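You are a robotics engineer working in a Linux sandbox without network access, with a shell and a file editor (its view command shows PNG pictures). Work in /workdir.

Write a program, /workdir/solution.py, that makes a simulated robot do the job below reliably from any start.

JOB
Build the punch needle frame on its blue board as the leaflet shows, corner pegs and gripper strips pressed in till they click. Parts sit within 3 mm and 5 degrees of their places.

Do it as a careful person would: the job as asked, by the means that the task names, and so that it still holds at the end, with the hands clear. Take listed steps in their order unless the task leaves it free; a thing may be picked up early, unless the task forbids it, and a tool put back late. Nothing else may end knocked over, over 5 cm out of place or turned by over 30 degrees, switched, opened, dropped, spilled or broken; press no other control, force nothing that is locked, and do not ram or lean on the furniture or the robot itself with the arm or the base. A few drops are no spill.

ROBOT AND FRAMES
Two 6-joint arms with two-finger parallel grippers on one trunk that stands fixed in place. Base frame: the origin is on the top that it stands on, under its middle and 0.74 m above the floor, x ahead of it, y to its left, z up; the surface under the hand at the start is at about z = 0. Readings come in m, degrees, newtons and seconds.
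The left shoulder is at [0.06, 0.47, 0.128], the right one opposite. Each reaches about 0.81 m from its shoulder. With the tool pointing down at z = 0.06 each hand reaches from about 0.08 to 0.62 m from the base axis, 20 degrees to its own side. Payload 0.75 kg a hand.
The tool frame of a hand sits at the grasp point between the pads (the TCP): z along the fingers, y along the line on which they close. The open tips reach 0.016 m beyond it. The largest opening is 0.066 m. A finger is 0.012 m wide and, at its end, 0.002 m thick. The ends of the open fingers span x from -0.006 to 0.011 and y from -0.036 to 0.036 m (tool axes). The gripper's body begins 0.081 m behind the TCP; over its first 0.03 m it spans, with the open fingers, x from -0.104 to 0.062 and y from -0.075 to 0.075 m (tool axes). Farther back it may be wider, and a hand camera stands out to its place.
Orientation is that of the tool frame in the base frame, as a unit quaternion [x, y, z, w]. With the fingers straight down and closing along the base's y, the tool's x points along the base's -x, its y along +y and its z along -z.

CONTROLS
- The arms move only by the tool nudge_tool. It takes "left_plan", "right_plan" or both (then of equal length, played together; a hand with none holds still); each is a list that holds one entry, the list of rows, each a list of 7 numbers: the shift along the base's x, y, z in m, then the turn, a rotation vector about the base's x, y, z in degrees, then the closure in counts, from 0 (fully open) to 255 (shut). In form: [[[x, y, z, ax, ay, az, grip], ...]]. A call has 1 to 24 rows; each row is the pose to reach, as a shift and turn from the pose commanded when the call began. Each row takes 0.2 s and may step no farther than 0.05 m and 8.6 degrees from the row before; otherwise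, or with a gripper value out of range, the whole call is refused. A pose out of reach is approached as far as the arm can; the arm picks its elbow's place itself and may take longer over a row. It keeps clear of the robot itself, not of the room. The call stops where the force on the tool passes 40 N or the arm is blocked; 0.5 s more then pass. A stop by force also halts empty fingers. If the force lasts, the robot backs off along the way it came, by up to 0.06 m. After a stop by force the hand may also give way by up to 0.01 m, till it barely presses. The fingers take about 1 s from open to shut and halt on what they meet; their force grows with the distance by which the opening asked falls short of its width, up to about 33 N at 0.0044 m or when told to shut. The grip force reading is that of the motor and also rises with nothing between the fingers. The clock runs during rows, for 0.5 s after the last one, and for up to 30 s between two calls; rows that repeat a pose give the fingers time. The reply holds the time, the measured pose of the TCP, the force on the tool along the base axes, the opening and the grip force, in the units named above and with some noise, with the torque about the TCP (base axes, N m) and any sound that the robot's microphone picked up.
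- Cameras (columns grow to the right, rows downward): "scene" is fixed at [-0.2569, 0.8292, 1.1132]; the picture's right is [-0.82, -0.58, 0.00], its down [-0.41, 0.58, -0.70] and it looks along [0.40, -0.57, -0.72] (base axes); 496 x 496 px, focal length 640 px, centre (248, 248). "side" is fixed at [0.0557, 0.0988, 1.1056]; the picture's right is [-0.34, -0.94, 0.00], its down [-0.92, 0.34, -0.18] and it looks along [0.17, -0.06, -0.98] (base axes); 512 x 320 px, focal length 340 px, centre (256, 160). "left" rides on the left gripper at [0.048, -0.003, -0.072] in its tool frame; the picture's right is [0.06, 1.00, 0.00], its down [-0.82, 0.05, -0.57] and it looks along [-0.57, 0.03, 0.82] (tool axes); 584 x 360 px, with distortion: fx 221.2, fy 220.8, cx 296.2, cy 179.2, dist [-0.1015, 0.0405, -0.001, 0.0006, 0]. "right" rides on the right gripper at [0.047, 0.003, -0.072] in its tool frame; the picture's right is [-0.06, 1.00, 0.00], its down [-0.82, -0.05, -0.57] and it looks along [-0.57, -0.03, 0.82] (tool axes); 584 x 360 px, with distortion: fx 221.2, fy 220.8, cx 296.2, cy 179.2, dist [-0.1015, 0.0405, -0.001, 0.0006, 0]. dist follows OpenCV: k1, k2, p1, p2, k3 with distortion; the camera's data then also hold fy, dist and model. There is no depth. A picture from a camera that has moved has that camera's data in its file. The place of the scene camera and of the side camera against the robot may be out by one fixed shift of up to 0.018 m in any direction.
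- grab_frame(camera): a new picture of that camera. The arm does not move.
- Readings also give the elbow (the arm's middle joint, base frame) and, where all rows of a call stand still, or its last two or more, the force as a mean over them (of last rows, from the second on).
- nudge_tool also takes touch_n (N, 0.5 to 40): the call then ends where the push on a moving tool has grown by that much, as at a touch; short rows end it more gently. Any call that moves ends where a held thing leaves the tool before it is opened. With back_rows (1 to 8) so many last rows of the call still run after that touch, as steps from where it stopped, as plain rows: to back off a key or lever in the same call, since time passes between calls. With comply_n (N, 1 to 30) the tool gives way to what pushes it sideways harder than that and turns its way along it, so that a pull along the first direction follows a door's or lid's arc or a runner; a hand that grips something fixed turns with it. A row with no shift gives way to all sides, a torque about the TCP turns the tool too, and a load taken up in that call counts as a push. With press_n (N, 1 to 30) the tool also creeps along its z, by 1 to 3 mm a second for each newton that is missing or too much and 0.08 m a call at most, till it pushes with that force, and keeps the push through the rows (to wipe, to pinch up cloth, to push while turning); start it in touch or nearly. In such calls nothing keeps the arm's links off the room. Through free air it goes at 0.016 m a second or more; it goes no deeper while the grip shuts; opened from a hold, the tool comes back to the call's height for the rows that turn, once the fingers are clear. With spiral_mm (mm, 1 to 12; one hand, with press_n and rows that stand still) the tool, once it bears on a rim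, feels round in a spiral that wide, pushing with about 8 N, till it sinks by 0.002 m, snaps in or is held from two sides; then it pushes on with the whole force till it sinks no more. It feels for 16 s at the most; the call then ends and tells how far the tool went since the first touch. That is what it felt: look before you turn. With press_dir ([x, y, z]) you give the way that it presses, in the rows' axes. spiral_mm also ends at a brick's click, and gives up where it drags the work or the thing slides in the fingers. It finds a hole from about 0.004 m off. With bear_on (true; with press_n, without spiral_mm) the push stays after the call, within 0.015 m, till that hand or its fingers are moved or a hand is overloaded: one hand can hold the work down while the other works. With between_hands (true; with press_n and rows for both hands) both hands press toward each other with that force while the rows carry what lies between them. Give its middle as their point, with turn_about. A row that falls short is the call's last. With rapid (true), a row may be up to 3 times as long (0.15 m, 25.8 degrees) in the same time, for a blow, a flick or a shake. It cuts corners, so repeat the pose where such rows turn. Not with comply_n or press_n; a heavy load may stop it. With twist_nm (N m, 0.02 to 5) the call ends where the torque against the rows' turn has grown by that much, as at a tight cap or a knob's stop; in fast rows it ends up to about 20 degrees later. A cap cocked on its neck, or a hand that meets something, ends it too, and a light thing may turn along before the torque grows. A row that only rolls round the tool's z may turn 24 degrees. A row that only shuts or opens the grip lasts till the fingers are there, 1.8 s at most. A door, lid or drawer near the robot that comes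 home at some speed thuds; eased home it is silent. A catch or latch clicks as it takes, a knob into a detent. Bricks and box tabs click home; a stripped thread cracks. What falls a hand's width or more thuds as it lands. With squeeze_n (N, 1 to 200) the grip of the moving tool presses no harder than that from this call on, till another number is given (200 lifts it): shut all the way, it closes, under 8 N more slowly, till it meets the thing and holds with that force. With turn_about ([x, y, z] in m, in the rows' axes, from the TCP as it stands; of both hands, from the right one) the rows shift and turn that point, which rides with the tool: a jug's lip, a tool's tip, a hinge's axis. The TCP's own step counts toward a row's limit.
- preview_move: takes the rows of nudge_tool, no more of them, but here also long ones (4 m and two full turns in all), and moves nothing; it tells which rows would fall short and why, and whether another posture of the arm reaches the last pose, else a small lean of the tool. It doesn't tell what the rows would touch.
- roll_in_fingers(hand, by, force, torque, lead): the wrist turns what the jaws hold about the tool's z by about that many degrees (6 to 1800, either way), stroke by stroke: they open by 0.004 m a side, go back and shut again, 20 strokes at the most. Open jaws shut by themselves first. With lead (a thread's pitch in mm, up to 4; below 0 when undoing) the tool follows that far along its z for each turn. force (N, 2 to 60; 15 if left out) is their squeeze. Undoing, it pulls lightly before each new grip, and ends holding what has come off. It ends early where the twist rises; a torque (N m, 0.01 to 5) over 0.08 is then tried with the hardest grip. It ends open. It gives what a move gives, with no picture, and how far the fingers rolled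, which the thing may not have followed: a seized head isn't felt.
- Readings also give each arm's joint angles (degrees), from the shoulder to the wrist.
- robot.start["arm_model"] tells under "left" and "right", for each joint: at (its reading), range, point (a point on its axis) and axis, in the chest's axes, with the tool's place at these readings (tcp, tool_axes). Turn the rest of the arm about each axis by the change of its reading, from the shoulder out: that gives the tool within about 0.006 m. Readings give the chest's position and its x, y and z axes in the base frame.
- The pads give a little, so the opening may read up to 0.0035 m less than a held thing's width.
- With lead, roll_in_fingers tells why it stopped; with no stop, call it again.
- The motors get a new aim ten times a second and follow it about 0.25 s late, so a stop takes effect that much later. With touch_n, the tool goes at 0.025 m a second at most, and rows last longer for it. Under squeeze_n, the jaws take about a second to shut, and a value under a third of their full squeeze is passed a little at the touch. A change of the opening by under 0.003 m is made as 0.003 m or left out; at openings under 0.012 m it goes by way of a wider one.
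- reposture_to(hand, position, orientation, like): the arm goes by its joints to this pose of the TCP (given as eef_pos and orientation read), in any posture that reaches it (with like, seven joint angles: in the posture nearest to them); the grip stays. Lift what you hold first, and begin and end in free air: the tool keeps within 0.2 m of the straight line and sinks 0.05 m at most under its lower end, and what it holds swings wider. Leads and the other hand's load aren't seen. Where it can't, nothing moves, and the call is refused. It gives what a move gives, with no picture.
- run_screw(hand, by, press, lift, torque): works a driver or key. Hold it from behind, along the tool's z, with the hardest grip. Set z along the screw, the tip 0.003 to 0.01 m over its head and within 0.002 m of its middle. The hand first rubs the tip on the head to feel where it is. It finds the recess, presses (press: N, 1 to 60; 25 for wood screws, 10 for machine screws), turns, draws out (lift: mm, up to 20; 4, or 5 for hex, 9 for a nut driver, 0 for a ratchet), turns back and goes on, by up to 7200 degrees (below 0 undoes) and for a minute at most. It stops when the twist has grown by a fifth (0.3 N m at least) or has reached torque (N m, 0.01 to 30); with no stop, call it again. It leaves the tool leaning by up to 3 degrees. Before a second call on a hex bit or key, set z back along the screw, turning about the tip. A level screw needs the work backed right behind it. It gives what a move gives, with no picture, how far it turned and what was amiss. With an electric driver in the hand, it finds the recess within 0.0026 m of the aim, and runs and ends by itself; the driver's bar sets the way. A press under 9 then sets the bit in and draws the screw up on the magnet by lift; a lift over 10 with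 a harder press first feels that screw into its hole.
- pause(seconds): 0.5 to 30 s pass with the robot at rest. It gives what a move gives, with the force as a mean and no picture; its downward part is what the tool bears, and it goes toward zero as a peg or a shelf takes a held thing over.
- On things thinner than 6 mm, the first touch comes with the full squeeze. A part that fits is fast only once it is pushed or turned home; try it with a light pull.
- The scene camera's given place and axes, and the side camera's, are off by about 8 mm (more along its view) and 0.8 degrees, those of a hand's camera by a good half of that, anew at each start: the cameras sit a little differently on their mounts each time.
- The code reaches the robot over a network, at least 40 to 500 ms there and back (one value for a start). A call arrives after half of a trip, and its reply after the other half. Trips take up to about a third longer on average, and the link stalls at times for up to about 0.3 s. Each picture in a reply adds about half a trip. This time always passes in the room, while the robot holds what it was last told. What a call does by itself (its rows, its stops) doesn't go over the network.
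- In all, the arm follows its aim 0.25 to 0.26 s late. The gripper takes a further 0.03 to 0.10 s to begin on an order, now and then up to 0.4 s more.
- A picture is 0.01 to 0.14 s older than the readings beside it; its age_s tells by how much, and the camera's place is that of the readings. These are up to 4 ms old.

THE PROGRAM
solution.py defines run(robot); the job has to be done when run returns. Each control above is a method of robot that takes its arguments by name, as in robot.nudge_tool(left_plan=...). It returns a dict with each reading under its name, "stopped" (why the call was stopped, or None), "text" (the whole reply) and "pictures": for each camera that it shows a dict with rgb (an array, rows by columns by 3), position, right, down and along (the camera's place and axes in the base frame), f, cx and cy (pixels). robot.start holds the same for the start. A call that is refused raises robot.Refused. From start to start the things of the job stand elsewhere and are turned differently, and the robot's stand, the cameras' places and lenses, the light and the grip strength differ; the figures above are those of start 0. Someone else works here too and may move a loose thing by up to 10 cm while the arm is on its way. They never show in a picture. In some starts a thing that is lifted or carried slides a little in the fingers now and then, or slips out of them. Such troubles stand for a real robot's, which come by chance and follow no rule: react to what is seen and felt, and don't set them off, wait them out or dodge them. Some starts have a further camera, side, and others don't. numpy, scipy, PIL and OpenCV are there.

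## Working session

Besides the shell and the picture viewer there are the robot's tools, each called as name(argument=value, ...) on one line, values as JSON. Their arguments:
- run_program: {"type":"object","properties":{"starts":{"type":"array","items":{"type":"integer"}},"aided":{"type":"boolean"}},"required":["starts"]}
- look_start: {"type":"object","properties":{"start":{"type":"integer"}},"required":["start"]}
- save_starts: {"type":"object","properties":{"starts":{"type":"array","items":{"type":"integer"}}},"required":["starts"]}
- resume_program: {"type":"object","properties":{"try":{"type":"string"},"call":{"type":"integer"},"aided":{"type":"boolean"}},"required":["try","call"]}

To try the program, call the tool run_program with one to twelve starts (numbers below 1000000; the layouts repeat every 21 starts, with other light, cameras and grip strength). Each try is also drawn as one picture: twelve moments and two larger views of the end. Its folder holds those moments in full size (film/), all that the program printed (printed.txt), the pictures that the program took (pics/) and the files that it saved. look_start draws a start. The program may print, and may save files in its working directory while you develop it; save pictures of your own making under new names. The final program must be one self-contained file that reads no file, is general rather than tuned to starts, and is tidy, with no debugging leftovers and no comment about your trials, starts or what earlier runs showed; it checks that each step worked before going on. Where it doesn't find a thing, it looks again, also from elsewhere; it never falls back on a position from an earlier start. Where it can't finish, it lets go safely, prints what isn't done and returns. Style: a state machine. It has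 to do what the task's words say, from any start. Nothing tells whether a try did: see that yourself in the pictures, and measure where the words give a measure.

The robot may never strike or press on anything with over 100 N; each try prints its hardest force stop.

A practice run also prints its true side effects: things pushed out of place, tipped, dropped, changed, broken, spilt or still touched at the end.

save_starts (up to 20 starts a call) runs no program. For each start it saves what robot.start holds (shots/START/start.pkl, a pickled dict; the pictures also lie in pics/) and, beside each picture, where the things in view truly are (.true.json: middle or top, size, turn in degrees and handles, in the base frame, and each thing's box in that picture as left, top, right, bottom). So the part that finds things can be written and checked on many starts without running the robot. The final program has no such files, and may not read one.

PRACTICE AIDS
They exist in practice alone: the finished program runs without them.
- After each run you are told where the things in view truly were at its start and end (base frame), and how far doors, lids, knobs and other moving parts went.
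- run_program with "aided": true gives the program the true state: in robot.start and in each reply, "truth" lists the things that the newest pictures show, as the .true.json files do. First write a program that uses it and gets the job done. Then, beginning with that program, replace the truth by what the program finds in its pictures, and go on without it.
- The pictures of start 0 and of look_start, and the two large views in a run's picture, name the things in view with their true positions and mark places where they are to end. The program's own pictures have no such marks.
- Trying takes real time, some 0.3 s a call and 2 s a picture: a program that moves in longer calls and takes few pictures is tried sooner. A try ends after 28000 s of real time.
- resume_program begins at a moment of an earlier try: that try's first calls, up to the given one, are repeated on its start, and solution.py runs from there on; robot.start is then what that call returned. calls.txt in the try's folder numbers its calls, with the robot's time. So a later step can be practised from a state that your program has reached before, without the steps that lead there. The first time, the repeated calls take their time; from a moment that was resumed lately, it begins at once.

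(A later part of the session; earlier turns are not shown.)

```bash
cd /workdir; cat src/e_world.py src/f_find.py
```

```text
# ------------------------------------------------------------------ what is known

HANDS = ("left", "right")
OFFSET, SAG, BASE, TOOL, DRIFT, MOUNT = (slice(a, b) for a, b in ((0, 6), (6, 10), (10, 16), (16, 22), (22, 28), (28, 34)))
ARM_TERMS = 34
DRIFT_SPREAD = six(0.0003, 0.0012)
ARM_SPREAD = np.r_[0.012, 0.008, 0.012, 0.035, 0.035, 0.04, 0.001, 0.002, 0.005, 0.005,
                   six((0.006, 0.003, 0.002), (0.004, 0.008, 0.003)), six(0.0006, 0.003), DRIFT_SPREAD, six(0.005, 0.005)]
MODEL_ERROR = np.diag(six(0.00015, 0.0015) ** 2)
FAIR, GOOD, SURE = 0.5, 0.65, 0.88
PLAIN = {"long bar": SURE, "short bar": SURE, "long strip": GOOD, "short strip": GOOD, "peg": 0.75}
MOVED = {kind: six((0.004, 0.004, 0.002), (0.03, 0.03, 0.05)) for kind in KIT}
MOVED.update(board=six((0.003, 0.003, 0), (0, 0, 0.008)), peg=six((0.003, 0.003, 0.002), (0.1, 0.1, 0.2)))
ON_THE_LEVEL = six((1, 1, 0.2), (0.2, 0.2, 1))
SLIPPED, ROLLED = six((0.004, 0.0005, 0.003), (0.02, 0.12, 0.02)), six((0.0004, 0.0004, 0), (0, 0, 0.01))


def camera_pose(frame):
    u, _, v = np.linalg.svd(np.array([frame["right"], frame["down"], frame["along"]]).T)
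    return pose(frame["position"], u @ v)


def unspun(T, way):
    """A round part's pose, turned about its own z till its x points most nearly that way."""
    y = unit(np.cross(T[:3, 2], way))
    return pose(T[:3, 3], np.c_[np.cross(y, T[:3, 2]), y, T[:3, 2]])


def hanging(T, down):
    """A peg's pose with its x toward `down`, unless the peg itself points that way."""
    return unspun(T, down if abs(T[:3, 2] @ down) < 0.9 else X)


@dataclass(eq=False)
class Body:
    """The board or a part. T is its pose in the room, or in the tool frame of the hand that holds it."""
    kind: str
    slot: slice
    T: np.ndarray = None
    holder: str = None
    width: float = 0.0
    last_pose: np.ndarray = None
    missed: int = 0
    queries: int = 0
    placed: bool = False
    pins_known: bool = False
    moves: int = 0
    failed_grasps: list = field(default_factory=list)

    @property
    def shape(self):
        return SHAPES[self.kind]


class World:
    """A Kalman filter over the errors of both arms and their cameras and the poses of the board and the parts."""

    def __init__(self, arms, start):
        self.chains = {h: arms[h].chain for h in HANDS}
        self.stated_mount = {h: inverse(arms[h].T) @ camera_pose(start["pictures"][h]) for h in HANDS}
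        self.first = {h: i * ARM_TERMS for i, h in enumerate(HANDS)}
        self.errors = {h: np.zeros(ARM_TERMS) for h in HANDS}
        self.last_q = {h: arms[h].q for h in HANDS}
        kinds = ["board"] + [kind for kind, count in KIT.items() for _ in range(count)]
        self.bodies = [Body(kind, slice(2 * ARM_TERMS + 6 * i, 2 * ARM_TERMS + 6 * i + 6)) for i, kind in enumerate(kinds)]
        self.board, self.parts = self.bodies[0], self.bodies[1:]
        self.P = np.diag(np.r_[ARM_SPREAD, ARM_SPREAD, np.zeros(6 * len(kinds))] ** 2)
        self.rng, self.losses = np.random.default_rng(0), []

    def columns(self, hand, terms):
        return slice(self.first[hand] + terms.start, self.first[hand] + terms.stop)

    def tool(self, hand, q):
        """The tool's true pose at these readings, and its twist for each term of the state."""
        e, chain = self.errors[hand], self.chains[hand]
        load = chain.gravity(q)[1:5]
        T, points, axes = chain.forward(q + e[OFFSET] + np.r_[0, e[SAG] * load, 0])
        base = pose(chain.shoulder + e[BASE][:3], turn(e[BASE][3:])) @ pose(-chain.shoulder)
        T = nudged(base @ T @ nudged(np.eye(4), e[TOOL]), e[DRIFT])
        H = np.zeros((6, len(self.P)))
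        H[:, self.columns(hand, OFFSET)] = joints = np.r_[np.cross(points, axes).T, axes.T]
        H[:, self.columns(hand, SAG)] = joints[:, 1:5] * load
        H[:, self.columns(hand, BASE)] = twists(chain.shoulder)
        H[:, self.columns(hand, TOOL)] = twists(T[:3, 3], T[:3, :3])
        H[:, self.columns(hand, DRIFT)] = twists(T[:3, 3])
        return T, H

    def reading_for(self, hand, goal):
        """What the arm must read for the tool to be truly at the goal."""
        aim = goal
        for _ in range(4):
            aim = nudged(aim, step_between(self.tool(hand, self.chains[hand].inverse(aim))[0], goal))
        return aim

    def mount(self, hand):
        return nudged(self.stated_mount[hand], self.errors[hand][MOUNT])

    def camera(self, picture):
        T, H = self.tool(picture.hand, picture.q)
        C = T @ self.mount(picture.hand)
        H[:, self.columns(picture.hand, MOUNT)] = twists(C[:3, 3], T[:3, :3])
        return C, H

    def locate(self, body):
        """A body's pose in the room, and its twist for each term of the state."""
        parent, H = self.tool(body.holder, self.last_q[body.holder]) if body.holder else (np.eye(4), np.zeros((6, len(self.P))))
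        T = parent @ body.T
        H[:, body.slot] = twists(T[:3, 3], parent[:3, :3])
        return T, H

    def put(self, body, T, spread, holder=None):
        """Starts a body's estimate anew."""
        body.T, body.holder, body.missed, body.queries = T, holder, 0, min(body.queries, 2)
        self.P[body.slot, :] = self.P[:, body.slot] = 0
        self.loosen(body, spread)

    def attach(self, body, T, host):
        """Starts a body's estimate anew, at a pose that is fixed to another body."""
        J = np.eye(len(self.P))
        J[body.slot] = 0
        J[body.slot, host.slot] = twists(host.T[:3, 3] - T[:3, 3])
        body.T, self.P = T, J @ self.P @ J.T
        self.loosen(body, six(0.0003, 0.004))

    def forget(self, body):
        body.last_pose = self.locate(body)[0]
        self.losses.append(body.last_pose[:3, 3])
        body.T, body.holder, body.missed, body.placed, body.failed_grasps = None, None, 0, False, []

    def loose_parts(self):
        return [part for part in self.parts if part.T is not None and not part.holder and not part.placed]

    def solids(self):
        """What others may lie on."""
        return [body for body in self.bodies if body.T is not None and not body.holder and (body is self.board or "bar" in body.kind)]

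    def rehome(self, body, holder):
        """From now on the body moves with that hand, or stays in the room."""
        T, H = self.locate(body)
        parent, parent_terms = self.tool(holder, self.last_q[holder]) if holder else (np.eye(4), 0)
        J = np.eye(len(self.P))
        J[body.slot] = np.linalg.solve(twists(T[:3, 3], parent[:3, :3]), H - parent_terms)
        self.P = J @ self.P @ J.T
        body.T, body.holder = inverse(parent) @ T, holder

    def grip(self, body, hand, planned):
        """The closing pads centre the body and square it; along them it stays where it was."""
        self.rehome(body, hand)
        tip, planned = pose(FINGER_TIP), shifted(planned, -Y * carry(planned, body.shape.corners.mean(0)))
        if body.kind == "peg":
            body.T = unspun(body.T, planned[:3, 0])
        slip = step_between(tip, body.T @ inverse(planned) @ tip)
        free = np.array([1, 0, 1, 0, 1, 0])
        body.T = nudged(tip, slip * free) @ inverse(tip) @ planned
        self.P[body.slot, :] *= free[:, None]
        self.P[:, body.slot] *= free
        self.loosen(body, six(0.0004, 0.05 if body.kind == "peg" else (0.012, 0.012, 0.005)))
        body.placed = False

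    def save(self):
        return self.P.copy(), {h: e.copy() for h, e in self.errors.items()}, [body.T for body in self.bodies]

    def restore(self, saved):
        self.P, self.errors = saved[0].copy(), {h: e.copy() for h, e in saved[1].items()}
        for body, T in zip(self.bodies, saved[2]):
            body.T, body.missed = T, 0

    def loosen(self, body, spread, axes=np.eye(3)):
        self.loosen_together([body], spread, FINGER_TIP if body.holder else body.T[:3, 3], axes)

    def loosen_together(self, bodies, spread, pivot, axes=np.eye(3)):
        """Allows that the bodies have shifted, and turned about the pivot, as one."""
        J = np.zeros((len(self.P), 6))
        for body in bodies:
            J[body.slot] = twists(pivot - body.T[:3, 3], axes) * spread
        self.P = self.P + J @ J.T

    def follow_arm(self, hand, q):
        """The part of the arm's error that no term explains is forgotten as the arm moves on."""
        keep = np.exp(-norm(q - self.last_q[hand]) / 0.4 - 0.01)
        drift = self.columns(hand, DRIFT)
        self.errors[hand][DRIFT] *= keep
        self.P[drift, :] *= keep
        self.P[:, drift] *= keep
        self.P[drift, drift] += np.diag(DRIFT_SPREAD ** 2) * (1 - keep ** 2)
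        self.last_q[hand] = q

    def shift_state(self, change):
        for hand in HANDS:
            self.errors[hand] = self.errors[hand] + change[self.columns(hand, slice(0, ARM_TERMS))]
        for body in self.bodies:
            if body.T is not None:
                T = nudged(body.T, change[body.slot])
                body.T = unspun(T, body.T[:3, 0]) if body.kind == "peg" else T

    def relation(self, picture, body):
        """The camera's and the body's pose, and the body's step against the camera for each term of the state."""
        C, camera_terms = self.camera(picture)
        T, body_terms = self.locate(body) if body else self.tool(picture.hand, picture.q)
        return C, T, twists(-T[:3, 3]) @ (body_terms - camera_terms)

    def absorb(self, picture, body, match):
        """Corrects the state by a match that was made with the present covariance."""
        C, T, H = self.relation(picture, body)
        cross = self.P @ H.T
        cover = H @ cross + MODEL_ERROR
        wanted = inverse(C) @ nudged(T, (H @ cross) @ np.linalg.solve(cover, match.step))
        gain = np.linalg.solve(cover, cross.T).T
        self.shift_state(gain @ match.step)
        C, T, _ = self.relation(picture, body)
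        self.shift_state(gain @ step_between(T, C @ wanted))
        self.P -= cross @ np.linalg.solve(np.eye(6) + match.information @ cover, match.information) @ cross.T
        self.P = (self.P + self.P.T) / 2

    def constrain(self, H, gap, spread, gate=np.inf):
        """Takes in that H times the state's error is `gap`, unless that is too unlikely."""
        cross = self.P @ H.T
        weigh = np.linalg.inv(H @ cross + np.diag(spread ** 2))
        if gap @ weigh @ gap > gate ** 2:
            return False
        self.shift_state(cross @ weigh @ gap)
        self.P -= cross @ weigh @ cross.T
        return True

    def screens(self, body):
        """What may stand between a camera and the body."""
        return [(other.shape, self.locate(other)[0], -2e-4 if other.placed else 5e-4)
                for other in self.bodies if other is not body and other.T is not None]

    def match(self, picture, body):
        """Fits a body (None for the camera's own fingers) to the picture; None where too little of it shows."""
        C, T, H = self.relation(picture, body)
        cover = H @ self.P @ H.T + MODEL_ERROR
        if body is None:
            outline = Outline(picture, C, finger_shape(picture.width), T, [], own=True)
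        else:
            outline = Outline(picture, C, body.shape, T, self.screens(body))
        if outline.count < 12 or outline.scant and outline.sway(cover) > 1.5:
            return None
        match = outline.fit(cover, self.rng)
        if body and (body.holder or match.edges > 0.85 and match.count >= 40):
            match.fill = 1.0
        return match if match.count >= max(12, outline.count / 3) and (match.quality > 0.8 or not outline.scant) else None

    def match_moved(self, picture, body, match):
        """Allows that a body has moved or slipped, if it then fits clearly better than by the given match."""
        tight = self.P
        self.loosen(body, SLIPPED if body.holder else MOVED[body.kind] * (ON_THE_LEVEL if self.unevenness(body) is not None else 1))
        wide = self.match(picture, body)
        if wide and wide.count >= 20 and wide.quality > max(0.8 if body.holder else 0.75, match.quality + 0.05 + 5 / wide.count):
            return wide
        self.P = tight
        return match

    def learn_mount(self, pictures):
        """Finds how one camera truly sits on its gripper from the outline of the fingers."""
        for picture in sorted(pictures, key=lambda p: -getattr(self.match(p, None), "quality", 0)):
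            match = self.match(picture, None)
            if match and match.quality > 0.85:
                self.absorb(picture, None, match)

    def observe(self, picture):
        """Fits all that the picture should show, the surest first, and notes what has moved or is gone."""
        self.follow_arm(picture.hand, picture.q)
        picture.mask_fingers(self.mount(picture.hand))
        picture.matches = {}
        for body in sorted((b for b in self.bodies if b.T is not None), key=self.doubt):
            if body.kind == "peg" and not (body.holder or body.placed):
                self.loosen(body, ROLLED)
            match = self.match(picture, body)
            if match is None:
                continue
            if match.quality < SURE and not body.placed:
                match = self.match_moved(picture, body, match)
            picture.matches[body] = match
            if match.quality > GOOD:
                self.absorb(picture, body, match)
                self.lay_flat(body)
                body.missed = 0
            elif match.quality < 0.45 and match.edges < 0.7 and match.count >= 20:
                body.missed += 1
        picture.camera = self.camera(picture)[0]

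    def bears_out(self, picture, part):
        """Whether the picture shows the part. One that has stood up to several checks passes if nothing speaks against it."""
        needed = FAIR if part.holder else GOOD if part.placed or part.queries > 1 else PLAIN[part.kind]
        there = (part in picture.matches and picture.matches[part].quality > needed) or (part.queries > 2 and not part.missed)
        if not there:
            part.queries, part.missed = part.queries + 1, part.missed + 2
        return there

    def doubt(self, body):
        """How far the body's middle may be off."""
        return np.sqrt(np.trace(self.P[body.slot, body.slot][:3, :3]))

    def on_felt(self, points, margin=0.0):
        return (abs(carry(inverse(self.board.T), points)[..., :2]) < FELT_HALF - margin).all(-1)

    def unevenness(self, body):
        """For a part that lies about level on the felt or the table, the rise and the turn that would make it lie exactly so."""
        if body.holder or body is self.board:
            return None
        peg, centre = body.kind == "peg", body.T[:3, 3]
        T = hanging(body.T, -Z) if peg else body.T
        axis = np.argmax(abs(T[2, :3]))
        tilt = swing(T[:3, axis] * np.sign(T[2, axis]), Z)
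        gap = np.r_[BOARD_TOP * self.on_felt(centre) + body.shape.high[axis] - centre[2], tilt[:2]]
        near = abs(gap[0]) < 0.002 and norm(tilt) < (0.12 if peg else 0.03)
        even = self.on_felt(centre, 0.015) or not self.on_felt(carry(T, body.shape.corners), -0.006).any()
        return gap if near and even else None

    def lay_flat(self, body):
        peg, gap = body.kind == "peg", self.unevenness(body)
        if peg and not body.holder:
            body.T = hanging(body.T, -Z)
        if gap is not None and self.P[body.slot, body.slot][2, 2] > 0.0002 ** 2:
            spread = np.array([0.0003, 0.03, 0.03] if peg else [0.00015, 0.002, 0.002])
            self.constrain(np.eye(len(self.P))[body.slot][2:5], gap, spread, gate=4)

# ------------------------------------------------------------------ finding things


class TopView:
    """Pictures laid onto a map of the bench, the steepest and nearest view counting most."""

    LOW, CELL, CELLS = np.array([-0.1, -0.76]), 0.002, (350, 740)

    def __init__(self, pictures):
        self.pictures = pictures
        self.points = np.zeros((*self.CELLS, 3), np.float32)
        self.points[..., :2] = self.LOW + self.CELL * np.moveaxis(np.indices(self.CELLS), 0, 2)

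    def layers(self, heights, sources):
        """The maps of some images of each picture, taken at these heights, and where anything was seen."""
        self.points[..., 2] = heights
        sums, total = 0, np.zeros(self.CELLS, np.float32)
        for picture in self.pictures:
            local = carry(inverse(picture.camera).astype(np.float32), self.points)
            squared = (local ** 2).sum(2)
            pixels = picture.project(local)
            shown = (lookup(picture.room, pixels) > 2) & (local[..., 2] ** 2 > 0.2 * squared) & (local[..., 2] > 0)
            weight = (shown * (squared < 0.33) * (picture.camera[2, 3] / squared / 3) ** 6).astype(np.float32)
            sums = sums + weight * np.array([lookup(image, pixels) for image in sources(picture)])
            total += weight
        return sums / np.maximum(total, 1e-9) / 255, total > 1e-4

    def kernel(self, boxes, yaw, rim):
        """Weights that sum to one inside the boxes (x0, x1, half width) and to minus one in a rim round them."""
        reach = int((max(np.hypot(max(-a, b), w) for a, b, w in boxes) + 1.5 * rim) / self.CELL) + 1
        u, v = np.tensordot(turn(-Z * yaw)[:2, :2], (np.indices((2 * reach + 1,) * 2) - reach) * self.CELL, 1)
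        gap = np.min([np.maximum(np.maximum(a - u, u - b), abs(v) - w) for a, b, w in boxes], axis=0)
        inside, round_it = gap < 0, (gap > rim / 3) & (gap < rim)
        return (inside / inside.sum() - round_it / round_it.sum()).astype(np.float32)

    def peaks(self, scores, yaws, count, apart):
        """The best places as (score, x, y, yaw), given a map of scores for each yaw."""
        best, best_yaw = np.full(self.CELLS, -1, np.float32), np.zeros(self.CELLS)
        for yaw in yaws:
            score = scores(yaw)
            best_yaw[score > best] = yaw
            best = np.maximum(best, score)
        i, j = np.nonzero(best >= cv2.dilate(best, np.ones((2 * int(apart / self.CELL) + 1,) * 2)))
        order = np.argsort(-best[i, j])[:count]
        return [(best[a, b], *self.points[a, b, :2].astype(float), best_yaw[a, b]) for a, b in zip(i[order], j[order])]

    def slide(self, layer, boxes, yaw, rim):
        return cv2.filter2D(layer.astype(np.float32), -1, self.kernel(boxes, yaw, rim), borderType=cv2.BORDER_REPLICATE)

    def shift(self, layer, by):
        move = np.float32([[1, 0, -by[1] / self.CELL], [0, 1, -by[0] / self.CELL]])
        return cv2.warpAffine(layer, move, layer.shape[::-1])


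def ground(world, points, solids=()):
    """The height of the table, the board or the given flat-lying bodies under each point."""
    heights = BOARD_TOP * (abs(carry(inverse(world.board.T), points)[..., :2]) < BOARD_HALF).all(-1)
    for body in solids:
        local = carry(inverse(body.T), points)[..., :2]
        for box in body.shape.boxes:
            top = carry(body.T, (box[:3] + box[3:]) / 2)[2] + (box[5] - box[2]) / 2
            heights = np.maximum(heights, top * ((local > box[:2]) & (local < box[3:5])).all(-1))
    return heights


def resting(world, kind, x, y, yaw, solids=()):
    """The pose in which a part comes to rest there: a peg on its side, the others right way up."""
    shape, way = SHAPES[kind], turn(Z * yaw) @ X
    if kind == "peg":
        floor = ground(world, np.array([x, y, 0]) + way * HEAD_LENGTH / 2, solids)
        return flat(x, y, floor + HEAD_RADIUS, yaw) @ pose(R=turn(Y * np.pi / 2))
    along = np.linspace(-1, 1, 40) * shape.high[0]
    floor = ground(world, np.array([x, y, 0]) + np.outer(along, way), solids)
    slopes = (floor[None, 20:] - floor[:20, None]) / (along[None, 20:] - along[:20, None])
    middles = floor[:20, None] - slopes * along[:20, None]
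    best = np.unravel_index(middles.argmax(), middles.shape)
    return flat(x, y, middles[best] + shape.high[2], yaw) @ pose(R=turn(-Y * np.arctan(slopes[best])))


def find_board(world, pictures):
    top = TopView(pictures)
    (felt, wood), seen = top.layers(BOARD_TOP, lambda p: p.chances[[FELT, WOOD]])
    outline = [(-FELT_HALF[0], FELT_HALF[0], FELT_HALF[1])]
    score, x, y, yaw = top.peaks(lambda a: top.slide(np.where(seen, felt, 0.4), outline, a, 0.05), np.arange(-24, 25, 3) * DEG, 1, 0.01)[0]
    if score < 0.3:
        return False

    def rack_likeness(T):
        near = (abs(carry(inverse(T), top.points) - RACK_CENTRE)[..., :2] < RACK_HALF[:2] + (-0.02, 0.015)).all(-1)
        return wood[near].mean()

    T = max((flat(x, y, 0, yaw), flat(x, y, 0, yaw + np.pi)), key=lambda T: rack_likeness(T) + 0.15 * T[0, 0])
    world.put(world.board, T, six((0.015, 0.02, 0), (0, 0, 0.03)))
    return True


def lock_on_board(world, pictures):
    """Starts from each of the clearest pictures of one camera in turn, and keeps the fit that most edges agree with."""

    def support(picture):
        match = world.match(picture, world.board)
        return match.count * match.quality ** 3 if match else 0

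    ranked = sorted(pictures, key=support, reverse=True)
    before, outcomes = world.save(), []
    for first in range(3):
        world.restore(before)
        for picture in ranked[first:] + ranked[:first]:
            world.observe(picture)
        outcomes.append((sum(map(support, pictures)), world.save()))
    world.restore(max(outcomes, key=lambda outcome: outcome[0])[1])


def hole_likeness(picture):
    """Dark spots in light wood."""
    bright = picture.tone.sum(2)
    around = cv2.morphologyEx(bright, cv2.MORPH_CLOSE, cv2.getStructuringElement(cv2.MORPH_ELLIPSE, (15, 15)))
    wooden = cv2.morphologyEx(picture.chances[WOOD], cv2.MORPH_CLOSE, np.ones((13, 13)))
    return np.clip((1 - bright / around - 0.15) * 3, 0, 1) * wooden


def peg_guesses(world, top, solids):
    (brown,), _ = top.layers(ground(world, top.points, solids) + 0.008, lambda p: [p.chances[BROWN]])
    outline = [(0, HEAD_LENGTH, HEAD_RADIUS), (-SHANK_LENGTH, 0, SHANK_RADIUS)]
    places = [[world.board.T @ pose(RACK_CENTRE + ((i - 1.5) * RACK_PITCH, 0, RACK_HALF[2]))] for i in range(4)]
    for bar, end in itertools.product(solids, (SHORT_NOTCH, -SHORT_NOTCH)):
        if bar.kind == "short bar" and bar.placed:
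            places.append([bar.T @ pose((end, 0, BAR_HEIGHT / 2 + proud)) for proud in (0, 0.005, 0.01, 0.015)])
    for score, x, y, yaw in top.peaks(lambda a: top.slide(brown, outline, a, 0.007), np.arange(0, 360, 15) * DEG, 10, 0.008):
        if score > 0.2:
            lying = resting(world, "peg", x, y, yaw, solids)
            head = carry(lying, Z * HEAD_LENGTH / 2)
            places.append([pose(head, turn(Z * a * DEG)) @ pose(-head) @ lying for a in (0, 45, -45, 90, -90, 135, -135, 180)]
                          + [pose(head + Z * (HEAD_LENGTH - HEAD_RADIUS), DOWN)])
    return places


def guesses(world, pictures, kind):
    """Likely places of parts of one kind, each as a list of poses to choose from."""
    top, shape, solids = TopView(pictures), SHAPES[kind], world.solids()
    if kind == "peg":
        return peg_guesses(world, top, solids)
    heights = ground(world, top.points) + 0.013 if "bar" in kind else ground(world, top.points, solids) + 0.008
    outline = [(shape.low[0], shape.high[0], shape.high[1])]
    (colour, holes), seen = top.layers(heights, lambda p: [p.chances[shape.stuff], hole_likeness(p) if kind == "long bar" else p.room * 0])
    if kind == "long bar":
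        rack = (abs(carry(inverse(world.board.T), top.points) - RACK_CENTRE)[..., :2] < RACK_HALF[:2] + 0.008).all(-1)
        colour = np.where(seen & ~rack & world.on_felt(top.points, 0.004), colour, 0.1)
        holes = cv2.dilate(np.where(rack, 0, holes).astype(np.float32), np.ones((5, 5)))

    def scores(yaw):
        score = top.slide(colour, outline, yaw, 0.012)
        if kind == "long bar":
            half = turn(Z * yaw)[:2, 0] * LONG_NOTCH
            score += 0.6 * np.minimum(top.shift(holes, half), top.shift(holes, -half))
        return score

    def poses(x, y, yaw):
        low, high = resting(world, kind, x, y, yaw), resting(world, kind, x, y, yaw, solids)
        levels = [low] if np.allclose(low, high) else [low, high] if "bar" in kind else [high, shifted(high, -Z * GROOVE_DEPTH), low]
        variants = ((0, 0), (0.012, 0), (-0.012, 0), (0, 90), (0, -90), (0, 180)) if "bar" in kind else ((0, 0),)
        return [T @ pose(X * along, turn(X * roll * DEG)) for along, roll in variants for T in levels]

    return [poses(*place) for score, *place in top.peaks(scores, np.arange(0, 180, 3) * DEG, 6, 0.012) if score > 0.2]


def hides_in_twin(world, picture, peg, T):
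    """Whether the peg's head would be in line with another's, so that the picture can't tell the two apart."""
    eye, middle = picture.camera[:3, 3], Z * HEAD_LENGTH / 2
    twins = [other for other in world.parts if other.kind == "peg" and other.T is not None and other is not peg]
    return any(norm(np.cross(unit(carry(T, middle) - eye), carry(world.locate(twin)[0], middle) - eye)) < HEAD_RADIUS for twin in twins)


def put_to_test(world, pictures, part, T):
    """Fits a guess to the pictures that show it best; gives how well it fits, and the better pose."""
    screens = world.screens(part)

    def worth(picture):
        local = carry(inverse(picture.camera) @ T, part.shape.corners * 0.8)
        return (picture.room_at(local) > 3).mean() ** 2 / norm(local.mean(0)) ** 2

    cover = np.diag((six(0.002, (0.08, 0.08, 0.25)) if part.kind == "peg" else six((0.004, 0.004, 0.002), (0.04, 0.04, 0.04))) ** 2)
    scores = []
    for picture in sorted(pictures, key=worth, reverse=True)[:4]:
        outline = Outline(picture, picture.camera, part.shape, T, screens)
        if outline.count >= 10 and len(scores) < 3:
            match = outline.fit(cover, world.rng)
            if part.kind == "peg" and hides_in_twin(world, picture, part, nudged(T, match.step)):
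                continue
            scores.append((match.quality * (min(1, match.fill / 0.78) if part.kind == "peg" else 1), match.count + 0.1))
            if match.quality > FAIR:
                T, cover = nudged(T, match.step), np.linalg.inv(np.linalg.inv(cover) + match.information) + np.diag(six(0.0007, 0.005) ** 2)
            elif len(scores) == 2 and max(scores)[0] < FAIR:
                break
    qualities, counts = zip(*sorted(scores)[-2:] or [(0, 1)])
    return np.average(qualities, weights=np.minimum(counts, 40)) * min(1, max(counts) / 24), T


def is_taken(world, kind, T):
    """Whether a part of that kind is known to be there, or anything at all where a peg's head would be."""
    core = carry(T, HEAD_LENGTH / 2 * Z[None] if kind == "peg" else np.outer(np.linspace(-0.6, 0.6, 5), X * SHAPES[kind].high))
    return any(other.shape.distance(carry(inverse(world.locate(other)[0]), core)).mean() < 0.003
               for other in world.bodies if other.T is not None and kind in ("peg", other.kind))


def find_parts(world, pictures):
    """Looks in the pictures for the parts whose places aren't known. It takes clearer evidence to hold a bar for tipped,
    and to find a part far off the board or where it has been given up before."""
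    merit = lambda test: test[0] - 0.15 * test[2]
    for kind in KIT:
        lost = [part for part in world.parts if part.kind == kind and part.T is None]
        found = []
        former = [[part.last_pose] for part in lost if part.last_pose is not None]
        for poses in guesses(world, pictures, kind) + former if lost and pictures else []:
            tests = []
            for T in poses:
                quality, T = put_to_test(world, pictures, lost[0], T)
                tipped = "bar" in kind and T[2, 2] < 0.7
                tests.append((quality - 0.04 * bool(tests), T, tipped))
                if quality > SURE:
                    break
            found.append(max(tests, key=merit))
        for quality, T, _ in sorted(found, key=merit, reverse=True):
            losses = sum(norm(T[:3, 3] - place) < 0.015 for place in world.losses)
            astray = world.board.shape.distance(carry(inverse(world.board.T), T[None, :3, 3]))[0]
            if lost and quality > min(SURE, GOOD + 0.07 * max(losses - 1, 0) + 1.5 * max(astray - 0.04, 0)) and not is_taken(world, kind, T):
                part = lost.pop()
                world.put(part, T, six(0.0015, 0.12 if kind == "peg" else 0.025))
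                part.pins_known = False
```

```bash
cd /workdir; cat src/k_job.py src/j_tactics.py
```

```text
# ------------------------------------------------------------------ the job

SURVEY_VIEWS = ((0.28, 0.02, -90, 15), (0.28, 0.16, -90, 0), (0.3, 0.33, -90, 0), (0.3, 0.5, -90, 0),
                (0.42, 0.36, 0, 0), (0.38, 0.1, 0, 10), (0.2, 0.14, 0, 0), (0.09, 0.17, 0, -10))
SEARCH_PLACES = np.array([(x, y, 0.01) for x in (0.03, 0.15, 0.27, 0.39, 0.5) for y in np.linspace(-0.6, 0.6, 9)])
PINS_SHOWN, PROUD = 0.0025, 0.0015
MOST_STEPS, MOST_SETBACKS, MOST_SEARCHES = 500, 50, 150


class Job:
    """The state machine. Each state is a method that does one step, checks it and returns the next state.

    survey -> choose -> check | search | examine | shove | pick | hand_over | set_down | fit | gauge | adjust | nudge
    | press -> choose ... -> inspect -> finish. A setback in any state leads to recover, and from there to choose again."""

    def __init__(self, robot):
        arms = {name: Arm(robot, name) for name in HANDS}
        self.world, self.palette = World(arms, robot.start), Palette()
        self.planner, self.frame = Planner(self.world), Frame(self.world)
        self.tactics = Tactics(self.world, self.planner, self.frame)
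        self.hands = {name: Hand(arms[name], self.world, self.planner, self.palette) for name in HANDS}
        for name, hand in self.hands.items():
            hand.other = self.hands[other_hand(name)]
        self.searches, self.setbacks, self.inspections = np.zeros(len(SEARCH_PLACES)), 0, 0

    def run(self, state):
        for _ in range(MOST_STEPS):
            if state is None or self.setbacks > MOST_SETBACKS:
                break
            try:
                state = state()
            except Setback as setback:
                print(f"Setback: {setback}.")
                self.setbacks += 1
                state = self.recover
        self.finish()

    def view(self, target, distance, *facings):
        """Takes a picture of the target, from above or from one of these sides, with the hand that can do it best."""
        move = cheapest(self.planner.best_view(target, distance, unit(facing)) for facing in facings or [Z])
        if move:
            hand = self.hands[move.hand]
            hand.approach(hand.raised(move.goal) if hand.load else move.goal)
            return hand.look()

    def survey(self):
        """Sweeps the bench with both hand cameras, and finds the board and the parts."""
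        world, sweeps = self.world, []
        for hand in self.hands.values():
            sweeps.append([])
            for x, y, yaw, slant in SURVEY_VIEWS:
                jitter = world.rng.uniform(-0.005, 0.005, 3) * min(self.setbacks, 4)
                hand.approach(viewpoint((x, y * hand.side, 0) + jitter, yaw * hand.side * DEG, 0.32, slant * DEG))
                sweeps[-1].append(hand.snap())
            world.learn_mount(sweeps[-1])
        pictures = sum(sweeps, [])
        for picture in pictures:
            world.observe(picture)
        if not find_board(world, pictures):
            raise Setback("the board was not found")
        for sweep in sweeps:
            lock_on_board(world, sweep)
        for picture in pictures:
            world.observe(picture)
        find_parts(world, pictures)
        for picture in pictures:
            world.observe(picture)
        self.frame.choose_site()
        return self.choose

    def choose(self):
        """Decides from what is known what has to be done next."""
        world, frame = self.world, self.frame
        if frame.site is None:
            return self.survey
        frame.review()
        load = next((part for part in world.parts if part.holder), None)
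        for part in frame.parts() + ([] if load else world.loose_parts()):
            if part.missed >= 2:
                return partial(self.check, part)
        if load:
            return self.choose_for_load(load)
        if not frame.step():
            return self.inspect
        for part in world.parts:
            wanted = part.kind == frame.step()[0].kind and not any(other.kind == part.kind for other in world.loose_parts())
            if part.T is None and (wanted or part.last_pose is not None):
                return partial(self.search, part)
        for slot in frame.step():
            if slot.part:
                return self.choose_remedy(slot)
        for part in world.loose_parts():
            if part.kind == frame.step()[0].kind and "strip" in part.kind and not part.pins_known:
                return partial(self.examine, part)
        move, part = self.tactics.next_pick()
        if move.cost > CRAMPED:
            shove, cramped = self.tactics.next_shove()
            if shove:
                return partial(self.shove, cramped, shove)
        if not move:
            for part in world.loose_parts():
                if part.kind == frame.step()[0].kind:
                    part.missed = 2
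            raise Setback(f"no way to bring a {frame.step()[0].kind} to its place was found")
        return partial(self.pick, part, move)

    def choose_remedy(self, slot):
        """A part that is in its slot but not home is helped there, or else taken out for a new try."""
        part = slot.part
        if slot.kind == "long bar":
            return partial(self.adjust, slot)
        if slot.kind == "short bar":
            if slot.tries < 4 and abs(part.T[2, 1]) < 5 * DEG and self.frame.misfit(slot, part)[2] < BAR_HEIGHT / 2 + 2 * LEVEL:
                return partial(self.nudge, slot)
        elif slot.kind == "peg" or slot.tries < 2:
            return partial(self.press, slot)
        part.placed, slot.part, slot.tries = False, None, 0
        return partial(self.pick, part, self.tactics.fetching(part))

    def choose_for_load(self, part):
        """A held part goes to its slot or to the other hand; it is set down where neither will do or it can't be made out."""
        fitting, slot = self.tactics.fitting(part)
        clear = part.missed < 4 and (part.pins_known or "strip" not in part.kind)
        options = [(fitting, partial(self.fit, slot)), (self.tactics.handing(part), self.hand_over)] if clear else []
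        if not options or cheapest(options)[0].cost > DETOUR:
            options.append((self.tactics.setting_down(part), self.set_down))
        move, state = cheapest(options)
        if not move:
            raise Setback(f"no place for the {part.kind} in hand was found")
        return partial(state, part, move)

    def check(self, part):
        """Looks from two sides at a part that pictures have failed to show. Unless it is pinned or plainly there, it is sought anew."""
        world, pictures, across = self.world, [], turn(Z * heading(part.T)) @ Y
        pinned = any(slot.part is part and self.frame.is_pinned(slot) for slot in self.frame.slots)
        for side in (1, -1):
            if part.placed:
                self.frame.loosen(scale=2)
            else:
                world.loosen(part, MOVED[part.kind])
            pictures += filter(None, [self.view(part.T[:3, 3], 0.18, Z + 0.4 * side * across)])
        part.missed = 0
        if not pinned and (not pictures or put_to_test(world, pictures, part, part.T)[0] < (GOOD if part.placed else SURE)):
            world.forget(part)
            find_parts(world, pictures)
        return self.choose

    def search(self, part):
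        """Looks for a part, first round its last place and where its kind is kept, and then wherever it has looked least."""
        if self.searches.sum() > MOST_SEARCHES:
            return None
        pictures, distances = [], norm(SEARCH_PLACES - carry(self.world.board.T, RACK_CENTRE * (part.kind == "peg")), axis=1) + 0.1
        if part.last_pose is not None:
            distances = np.minimum(distances, norm(SEARCH_PLACES - part.last_pose[:3, 3], axis=1))
        for index in np.argsort(distances + 0.2 * self.searches)[:2]:
            self.searches[index] += 1
            pictures += filter(None, [self.view(SEARCH_PLACES[index], 0.23)])
        find_parts(self.world, pictures)
        return self.choose

    def examine(self, part):
        """Finds which face of a strip bears the pins: the one that shows them, or else one that can't be seen."""
        rolls, ribbing = [pose(R=turn(X * quarter * np.pi / 2)) for quarter in range(4)], np.zeros(4)
        for distance, side in ((0.14, 1), (0.14, -1), (0.12, 0)):
            across = unit(np.cross(Z, part.T[:3, 0]))
            picture = self.view(part.T[:3, 3], distance, Z + side * across)
            if picture and not self.world.bears_out(picture, part):
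                return self.choose
            if picture:
                ribbing = np.maximum(ribbing, [picture.ribbing(part.shape, part.T @ roll) for roll in rolls])
            if ribbing.max() > 2 * PINS_SHOWN:
                break
        unseen_and_high = np.array([(part.T @ roll)[2, 2] for roll in rolls]) - 3 * (ribbing > 0)
        face = rolls[(ribbing if ribbing.max() > PINS_SHOWN else unseen_and_high).argmax()]
        part.T, part.pins_known = part.T @ face, True
        self.world.loosen(part, six(0.001, 0.01))
        return self.choose

    def pick(self, part, move):
        """Goes over a part, plans anew from the close view, and takes it."""
        for _ in range(3):
            if not move:
                raise Setback(f"the fingers have no room round the {part.kind}")
            hand, planned = self.hands[move.hand], backed(part.T @ move.grasp.tool, HOVER)
            hand.approach(planned)
            hand.see(part)
            move = self.tactics.fetching(part, [hand.name])
            if move and (abs(step_between(planned, backed(part.T @ move.grasp.tool, HOVER))) < six(0.02, 0.3)).all():
                hand.take(part, move)
                hand.slide(hand.raised(hand.T))
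                hand.look()
                break
        return self.choose

    def shove(self, part, move):
        """Pushes a part that the fingers can't get round into the open."""
        hand, push = self.hands[move.hand], (move.goal - part.T)[:3, 3] * (1, 1, 0)
        hand.reach_beside(part, move.grasp)
        hand.sweep(part.T @ move.grasp.tool, unit(push), norm(push) + 0.002, stride=0.003)
        part.T, part.moves, part.missed = move.goal, part.moves + 1, 2
        return self.choose

    def hand_over(self, part, move):
        giver, taker = self.hands[part.holder], self.hands[move.hand]
        taker.park()
        giver.travel(move.goal @ inverse(part.T))
        giver.see(part)
        taker.travel(backed(self.world.locate(part)[0] @ move.grasp.tool, 2 * HOVER))
        taker.open_to(0.05)
        taker.slide(backed(self.world.locate(part)[0] @ move.grasp.tool, HOVER))
        taker.see(part)
        opening = part.width + 0.02
        taker.take(part, move)
        giver.open_to(opening)
        giver.slide(backed(giver.T, HOVER))
        giver.look()
        taker.look()
        giver.slide(backed(giver.T, HOVER))
        giver.park()
        return self.choose

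    def set_down(self, part, move):
        hand = self.hands[part.holder]
        aim = lambda height: shifted(move.goal, Z * height) @ inverse(part.T)
        hand.other.park()
        hand.travel(aim(0.03))
        hand.look()
        hand.slide(aim(0.002), stride=0.008)
        hand.settle(aim(0.001), carry(part.T, MARKS[part.kind]), 0.0015, tries=3, scale=np.diag([0.5, 0.5, 1]))
        hand.let_go(move.opening)
        corners = carry(part.T, part.shape.corners)
        part.T, part.moves = shifted(part.T, -Z * (corners[:, 2] - ground(self.world, corners)).min().clip(0)), part.moves + 1
        hand.open_to(FULL_OPENING)
        hand.see(part)
        return self.choose

    def aim_for(self, slot, part, move):
        """The tool's pose for the held part standing at some height over its seat, by the latest looks."""
        spin = pose(R=self.frame.seat(slot)[:3, :3].T @ move.goal[:3, :3])
        return lambda height, offset=np.eye(4): self.frame.seat(slot) @ pose(Z * height) @ offset @ spin @ inverse(part.T)

    def fit(self, slot, part, move):
        """Brings the held part into its slot, and presses it in if it is to click."""
        hand, aim, entry = self.hands[part.holder], self.aim_for(slot, part, move), ENTRY[slot.kind]
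        hand.other.park()
        if slot.kind != "peg":
            hand.look_about(aim(entry))
        hand.travel(aim(entry + 0.025))
        picture = hand.see(part)
        if "strip" in part.kind and 0 < picture.ribbing(part.shape, self.world.locate(part)[0]) < PINS_SHOWN:
            part.pins_known = False
            raise Setback("the strip's pins are not on top")
        for host in slot.hosts:
            if host.part.missed:
                host.part.missed += 1
                raise Setback("the frame is not where it was")
        hand.arm.clicked = False
        if slot.kind == "long bar":
            self.lay(hand, aim)
        elif slot.kind == "short bar":
            self.lap(hand, slot, aim)
        elif self.insert(hand, partial(aim, entry)):
            hand.push_till_click(12 if slot.kind == "peg" else 4, hand.T[2, 3] - aim(-0.003)[2, 3])
        elif slot.kind == "peg":
            hand.slide(aim(entry + 0.016), stride=0.006)
            raise Setback("the peg didn't find its hole")
        slot.clicked = hand.arm.clicked
        return self.release(hand, slot, move.opening)

    def lay(self, hand, aim):
        hand.slide(aim(0.004))
        for _ in range(2):
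            hand.look()
            marks, axes = carry(hand.load.T, MARKS["long bar"]), self.frame.site[:3, :3]
            hand.settle(aim(0.0015), marks, 0.0004, tries=8, scale=axes * (0.5, 1, 0.2))

    def lap(self, hand, slot, aim):
        """Lowers a short bar between the walls of both notches, a little off along its length. It comes in rolled,
        so that its lower edge finds the outer walls and draws the long bars into line."""
        frame, part, out = self.frame, hand.load, -np.sign(slot.nominal[0, 3])
        seat, skew, edge = frame.seat(slot), frame.skew(slot), pose((0, out * BAR_WIDTH / 2, -BAR_HEIGHT / 2))
        slot.lead = min((1, -1), key=lambda lead: self.planner.best_pick([BUILDER], replace(part, T=seat), end_pushes(part, -lead)).cost)
        along, slack = slot.lead * (0.004 + abs(frame.notch_gaps(slot, seat)[:, 0]).max()), abs(skew) * SHORT_NOTCH

        def at(push, depth, roll):
            across = push - depth * np.tan(roll * DEG)
            return aim(BAR_HEIGHT - depth, flat(along, out * across, 0, skew) @ edge @ pose(R=turn(-X * out * roll * DEG)) @ inverse(edge))

        marks = carry(inverse(aim(0)) @ seat @ edge, MARKS[part.kind])
        hand.slide(shifted(at(-0.005 - slack, 0, 18), 0.007 * Z))
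        hand.look()
        hand.line_up(at(-0.005 - slack, 0, 18), marks, 0.001)
        hand.lower(at(-0.005 - slack, 0, 18), marks, 0.004, 3)
        hand.slide(at(0.0022 + slack, 0.0055, 18), stride=0.0015)
        hand.lower(at(0.0022 + slack, 0, 18), marks, 0.0035, 2)
        hand.slide(*(at(0.003 + slack, depth, roll) for depth, roll in ((0.0055, 10), (0.0062, 4), (0.0078, 0), (0.01, 0))), stride=0.0015)
< truncated 36 characters >ut * (0.0025 + slack))
        if hand.height_over(aim(BAR_HEIGHT), marks) > -0.004:
            raise Setback("the short bar didn't go between the walls of the notches")

    def insert(self, hand, aim):
        """Feels a peg into its hole or a strip into its groove, trying a little aside after a miss; true if it went in."""
        part = hand.load
        attempts, depth, leans = (8, 0.0022, 3) if part.kind == "peg" else (3, 0.0015, 2)
        for attempt in range(attempts):
            for height in (0.016, 0.005) if attempt else (0.005,):
                hand.slide(shifted(aim(), Z * height), stride=0.006)
                hand.look()
            marks, aside = carry(part.T, MARKS[part.kind]), turn(Z * 2.4 * attempt) @ X * 0.0007 * (attempt > 1)
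            hand.line_up(shifted(aim(), aside), marks, 0.0005)
            hand.lower(aim(), marks, 0.0022, leans)
            self.frame.loosen(scale=0.3)
            hand.look()
            if hand.arm.clicked or hand.height_over(aim(), marks) < -depth:
                return True
        return False

    def release(self, hand, slot, opening):
        """Leaves the held part in the slot, and looks how the frame stands now."""
        slot.part, hand.load.placed = hand.load, True
        hand.let_go(opening)
        self.frame.loosen()
        return self.look_back(hand, slot)

    def look_back(self, hand, slot):
        hand.open_to(FULL_OPENING)
        if slot.clicked:
            self.world.attach(slot.part, self.frame.seat(slot), slot.hosts[0].part)
        elif slot.hosts:
            self.world.loosen(slot.part, UNSEATED[slot.kind], slot.part.T[:3, :3])
        hand.look()
        if slot.kind == "long bar":
            hand.slide(shifted(hand.T, Z * 0.04))
            hand.look()
        return self.choose if slot.clicked or slot.kind in ("long bar", "peg") else partial(self.gauge, slot)

    def gauge(self, slot):
        """Looks at a short bar or a strip from its side, which shows how far down its ends are."""
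        part, seat = slot.part, self.frame.seat(slot)
        part.T = flat(*part.T[:2, 3], seat[2, 3] + UNSEATED[slot.kind][2], heading(part.T))
        self.world.loosen(part, UNSEATED[slot.kind], part.T[:3, :3])
        picture = self.view(seat[:3, 3], 0.15, Z + 0.9 * seat[:3, 1], Z - 0.9 * seat[:3, 1])
        if picture:
            self.world.bears_out(picture, part)
        return self.choose

    def adjust(self, slot):
        """Shifts the second long bar where it lies till it is in line with the first."""
        part, slot.tries = slot.part, slot.tries + 1
        move = self.planner.best_pick(HANDS, part, beam_grasps(part, np.eye(4)))
        if not move:
            raise Setback("the fingers have no room round the long bar")
        hand = self.hands[move.hand]
        hand.approach(backed(part.T @ move.grasp.tool, HOVER))
        hand.see(part)
        goal = max((goal for _, goal in self.frame.goals(slot)), key=lambda T: T[:3, 0] @ part.T[:3, 0])
        hand.take(part, move)
        self.lay(hand, self.aim_for(slot, part, Move(goal=goal)))
        return self.release(hand, slot, move.opening)

    def nudge(self, slot):
        """Pushes a short bar along with the shut fingers till its notches drop over the long bars."""
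        frame, part, slot.tries = self.frame, slot.part, slot.tries + 1
        part.T = frame.bar_pose(slot)

        def shortfalls():
            gaps = frame.notch_gaps(slot, part.T)
            return gaps[gaps[:, 2] <= max(gaps[:, 2].min(), -LEVEL), 0]

        way = np.sign(shortfalls().mean() - 0.001 * slot.lead)
        move = self.planner.best_pick(HANDS, part, end_pushes(part, way))
        if not move:
            raise Setback("the fingers have no room at the end of the short bar")
        hand = self.hands[move.hand]
        hand.reach_beside(part, move.grasp)
        along, distance = way * levelled(part.T)[:3, 0], max(0, *way * shortfalls())
        hand.sweep(part.T @ move.grasp.tool, along, distance + 0.001 + 0.001 * slot.tries, stride=0.0015)
        part.T = shifted(part.T, along * distance)
        frame.loosen()
        return self.look_back(hand, slot)

    def press(self, slot):
        """Presses a peg or a strip home with the shut fingertips."""
        part, slot.tries = slot.part, slot.tries + 1
        move = self.planner.best_pick(HANDS, part, fingertip_presses(part))
        if not move:
            raise Setback(f"the fingers have no room over the {part.kind}")
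        hand = self.hands[move.hand]
        aim = lambda: part.T @ move.grasp.tool
        hand.approach(backed(aim(), HOVER))
        hand.see(part)
        hand.close()
        hand.arm.clicked = False
        hand.slide(backed(aim(), 0.012))
        hand.look()
        hand.slide(backed(aim(), 0.004), stride=0.004)
        hand.settle(backed(aim(), 0.003), FINGER_TIP[None], 0.001, tries=4)
        hand.push_till_click(24, self.frame.misfit(slot, part)[2] + 0.009)
        slot.clicked |= hand.arm.clicked
        hand.slide(backed(hand.T, HOVER))
        self.frame.loosen()
        return self.look_back(hand, slot)

    def recover(self):
        """Frees the hands from whatever they ran into; a hand that has its load keeps it."""
        for hand in sorted(self.hands.values(), key=lambda hand: hand.load is not None):
            hand.arm.rest()
            hand.take_readings()
            hand.check_load()
            low = hand.raised(hand.T)[2, 3] > hand.T[2, 3] + 0.01
            if low and self.frame.parts():
                self.frame.loosen()
            if hand.load:
                hand.slide(hand.raised(hand.T))
                hand.look()
            elif low or norm(hand.T[:3, 3] - hand.other.T[:3, 3]) < 0.1:
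                hand.open_to(hand.arm.width + 0.012)
                hand.slide(backed(hand.T, HOVER))
        return self.choose

    def inspect(self):
        """Looks the whole frame over from its sides. What has clicked but stands proud now is pressed again."""
        frame = self.frame
        fastened = [slot for slot in frame.slots if slot.clicked]
        for slot in fastened:
            self.world.loosen(slot.part, six(PROUD * Z, 0))
        for bar in frame.longs + frame.shorts:
            seat = frame.seat(bar)
            self.view(seat[:3, 3], 0.17, Z + 0.9 * seat[:3, 1], Z - 0.9 * seat[:3, 1])
        frame.review()
        for slot in fastened:
            if slot.part and slot.tries < 3 and frame.misfit(slot, slot.part)[2] > PROUD:
                return partial(self.press, slot)
        self.inspections += 1
        return self.choose if frame.undone() or (self.inspections < 3 and any(part.missed >= 2 for part in frame.parts())) else None

    def put_away(self, hand):
        move = hand.load and self.tactics.setting_down(hand.load)
        if move:
            self.set_down(hand.load, move)

    def finish(self):
        """Puts down what is still held, takes the hands clear, and tells what isn't done."""
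        actions = [action for hand in self.hands.values() for action in (partial(self.put_away, hand), hand.put_down_here, hand.park)]
        for action in [self.recover] + actions:
            try:
                action()
            except Setback as setback:
                print(f"Setback: {setback}.")
        undone = [slot.kind for slot in self.frame.undone()]
        print("Not done: " + ", ".join(undone) + "." if undone else "The frame is built.")


def run(robot):
    job = Job(robot)
    job.run(job.survey)

# ------------------------------------------------------------------ tactics

BUILDER, FEEDER = HANDS
DETOUR, CRAMPED = 5.0, 12.0


def cheapest(options):
    """The option, a move or a tuple that begins with one, that costs least."""
    return min(options, key=lambda option: (option[0] if isinstance(option, tuple) else option).cost)


def plus(move, cost):
    return replace(move, cost=move.cost + cost)


class Tactics:
    """Finds each part's way to its slot: straight there, by way of the other hand, or by way of a better place."""

    def __init__(self, world, planner, frame):
        self.world, self.planner, self.frame = world, planner, frame

    def free_slots(self, part):
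        """The slots of the present step that this part could go into now."""
        return [slot for slot in self.frame.step() if slot.kind == part.kind and not slot.part
                and all(blocker is part for blocker in self.frame.blockers(slot))]

    def seats(self, part):
        return [goal for slot in self.free_slots(part) for goal in self.frame.goals(slot)]

    def resting_places(self, part, hand, up):
        """Poses on free ground, with the face `up` up, where the hand that needs the part next reaches it."""
        next_hand = BUILDER if part.kind != "peg" and up[2, 2] > 0.5 else FEEDER
        goals = []
        for cost, x, y, yaw in self.planner.spots(part, {hand, next_hand}, self.frame.site):
            for T in (resting(self.world, part.kind, x, y, yaw + flip) for flip in (0, np.pi)):
                if part.kind == "peg":
                    tip = carry(T, MARKS["peg"][0])
                    goals += [(cost + 10, pose(tip, turn(-T[:3, 1] * 50 * DEG)) @ pose(-tip) @ T)]
                    cost += min(10, cheapest(Move(self.planner.awkwardness(FEEDER, T @ g.tool)) for g in shank_grasps()).cost)
                else:
                    T = shifted(T, Z * (abs(up[:3, 2] @ part.shape.high) - part.shape.high[2])) @ inverse(up)
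                goals.append((cost, T))
        return goals

    def shifting(self, part, hands=HANDS):
        """The best way to take a part in order to set it down elsewhere."""
        up = np.eye(4) if part.kind == "peg" else side_up(part.T)
        moves = [self.planner.best_pick([hand], part, any_grasps(part), self.resting_places(part, hand, up))
                 for hand in hands if self.planner.best_pick([hand], part, any_grasps(part))]
        return plus(cheapest(moves + [Move()]), DETOUR * (1 + part.moves))

    def fetching(self, part, hands=HANDS):
        """The best way to take a part, whether it is wanted now or only in the way."""
        planner, seats, feeder = self.planner, self.seats(part), [hand for hand in hands if hand == FEEDER]
        if not seats:
            direct = Move()
        elif part.kind != "peg":
            up = side_up(part.T)
            if up[2, 2] > 0.5:
                direct = planner.best_pick(hands, part, beam_grasps(part, up), seats)
            else:
                direct = planner.best_pick(hands, part, beam_grasps(part, up, at_end=True))
        elif part.T[2, 2] > 0.9:
            direct = planner.best_pick(hands, part, upright_peg_grasps(), seats)
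        else:
            direct = planner.best_pick(feeder, part, shank_grasps() if part.T[2, 2] > -0.9 else [])
        return direct if direct.cost < DETOUR else cheapest([direct, self.shifting(part, hands)])

    def shoving(self, part):
        """The best way, if any pays, to push a part that is hard to take to where that is easier."""
        planner, start, best = self.planner, part.T, Move()
        hardship = lambda: planner.best_pick(HANDS, part, any_grasps(part)).cost
        bound = hardship() - 2 - part.moves
        core = carry(start, np.linspace(part.shape.low, part.shape.high, 9) * (Z if part.kind == "peg" else X))
        gap = planner.part_gap(core, part, 0.008).min()
        for way, grasps in shoves(part) if part.kind != "peg" or abs(start[2, 2]) < 0.5 else ():
            for push in np.outer((0.02, 0.04, 0.07), unit(start[:3, :3] @ way * (1, 1, 0))):
                if planner.part_gap(np.linspace(core, core + push, 8).reshape(-1, 3), part).min() < gap - 0.002:
                    break
                drop = ground(self.world, start[:3, 3]) - ground(self.world, start[:3, 3] + push)
                move = plus(planner.best_shove(part, grasps, push), 20 * norm(push) + 200 * abs(drop))
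                if move.cost < bound:
                    part.T = shifted(start, push - drop * Z)
                    move, part.T = replace(plus(move, hardship()), goal=part.T), start
                if move.cost < bound:
                    best, bound = move, move.cost
        return best

    def next_shove(self):
        """A push for a wanted part, or for one that blocks a slot."""
        step = self.frame.step()
        parts = [part for part in self.world.loose_parts() if self.free_slots(part)] or min(map(self.frame.blockers, step), key=len)
        return cheapest([(self.shoving(part), part) for part in parts] + [(Move(), None)])

    def next_pick(self):
        """A part that is wanted; else one that blocks a slot; else a neighbour that leaves the fingers no room."""
        step, loose = self.frame.step(), self.world.loose_parts()
        wanted = [part for part in loose if part.kind == step[0].kind]
        groups = [[part for part in wanted if self.free_slots(part)], min(map(self.frame.blockers, step), key=len)]
        crowded = [part.T for part in wanted + groups[1]] + [self.frame.seat(slot) for slot in step]
        nearness = lambda part: part.shape.distance(carry(inverse(part.T), np.array(crowded)[:, :3, 3])).min()
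        groups += [[part] for part in sorted(loose, key=nearness) if part.kind != step[0].kind and nearness(part) < 0.05]
        for group in groups:
            move, part = cheapest([(self.fetching(part), part) for part in group] + [(Move(), None)])
            if move:
                return move, part
        return Move(), None

    def fitting(self, part):
        """The best slot for a held part, if the hand has it from above."""
        held = Grasp(inverse(part.T), part.width)
        slots = self.free_slots(part) if part.T[2, 2] < -0.8 else []
        return cheapest([(self.planner.best_place(part.holder, part, held, self.frame.goals(slot)), slot) for slot in slots] + [(Move(), None)])

    def handing(self, part):
        """The best way for the other hand to take a held part from above, or at least a quarter turn nearer to it."""
        taker, seats = other_hand(part.holder), self.seats(part)
        if part.T[2, 2] < -0.8 or not seats:
            return Move()
        if part.kind == "peg":
            grasps = [g for g in upright_peg_grasps() if self.planner.best_place(taker, part, g, seats, DETOUR)]
        else:
            grasps = beam_grasps(part, np.eye(4) if part.T[2, 2] < 0.7 else pose(R=turn(X * np.pi / 2)))
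        return self.planner.best_meeting(part, grasps)

    def setting_down(self, part):
        up = np.eye(4) if part.kind == "peg" else side_up(pose(R=DOWN) @ part.T)
        goals = [(cost + 500 * height, shifted(T, Z * height))
                 for cost, T in self.resting_places(part, part.holder, up) for height in (0, 0.004, 0.008, 0.016)]
        return plus(self.planner.best_place(part.holder, part, Grasp(inverse(part.T), part.width), goals), DETOUR * (1 + part.moves))
```

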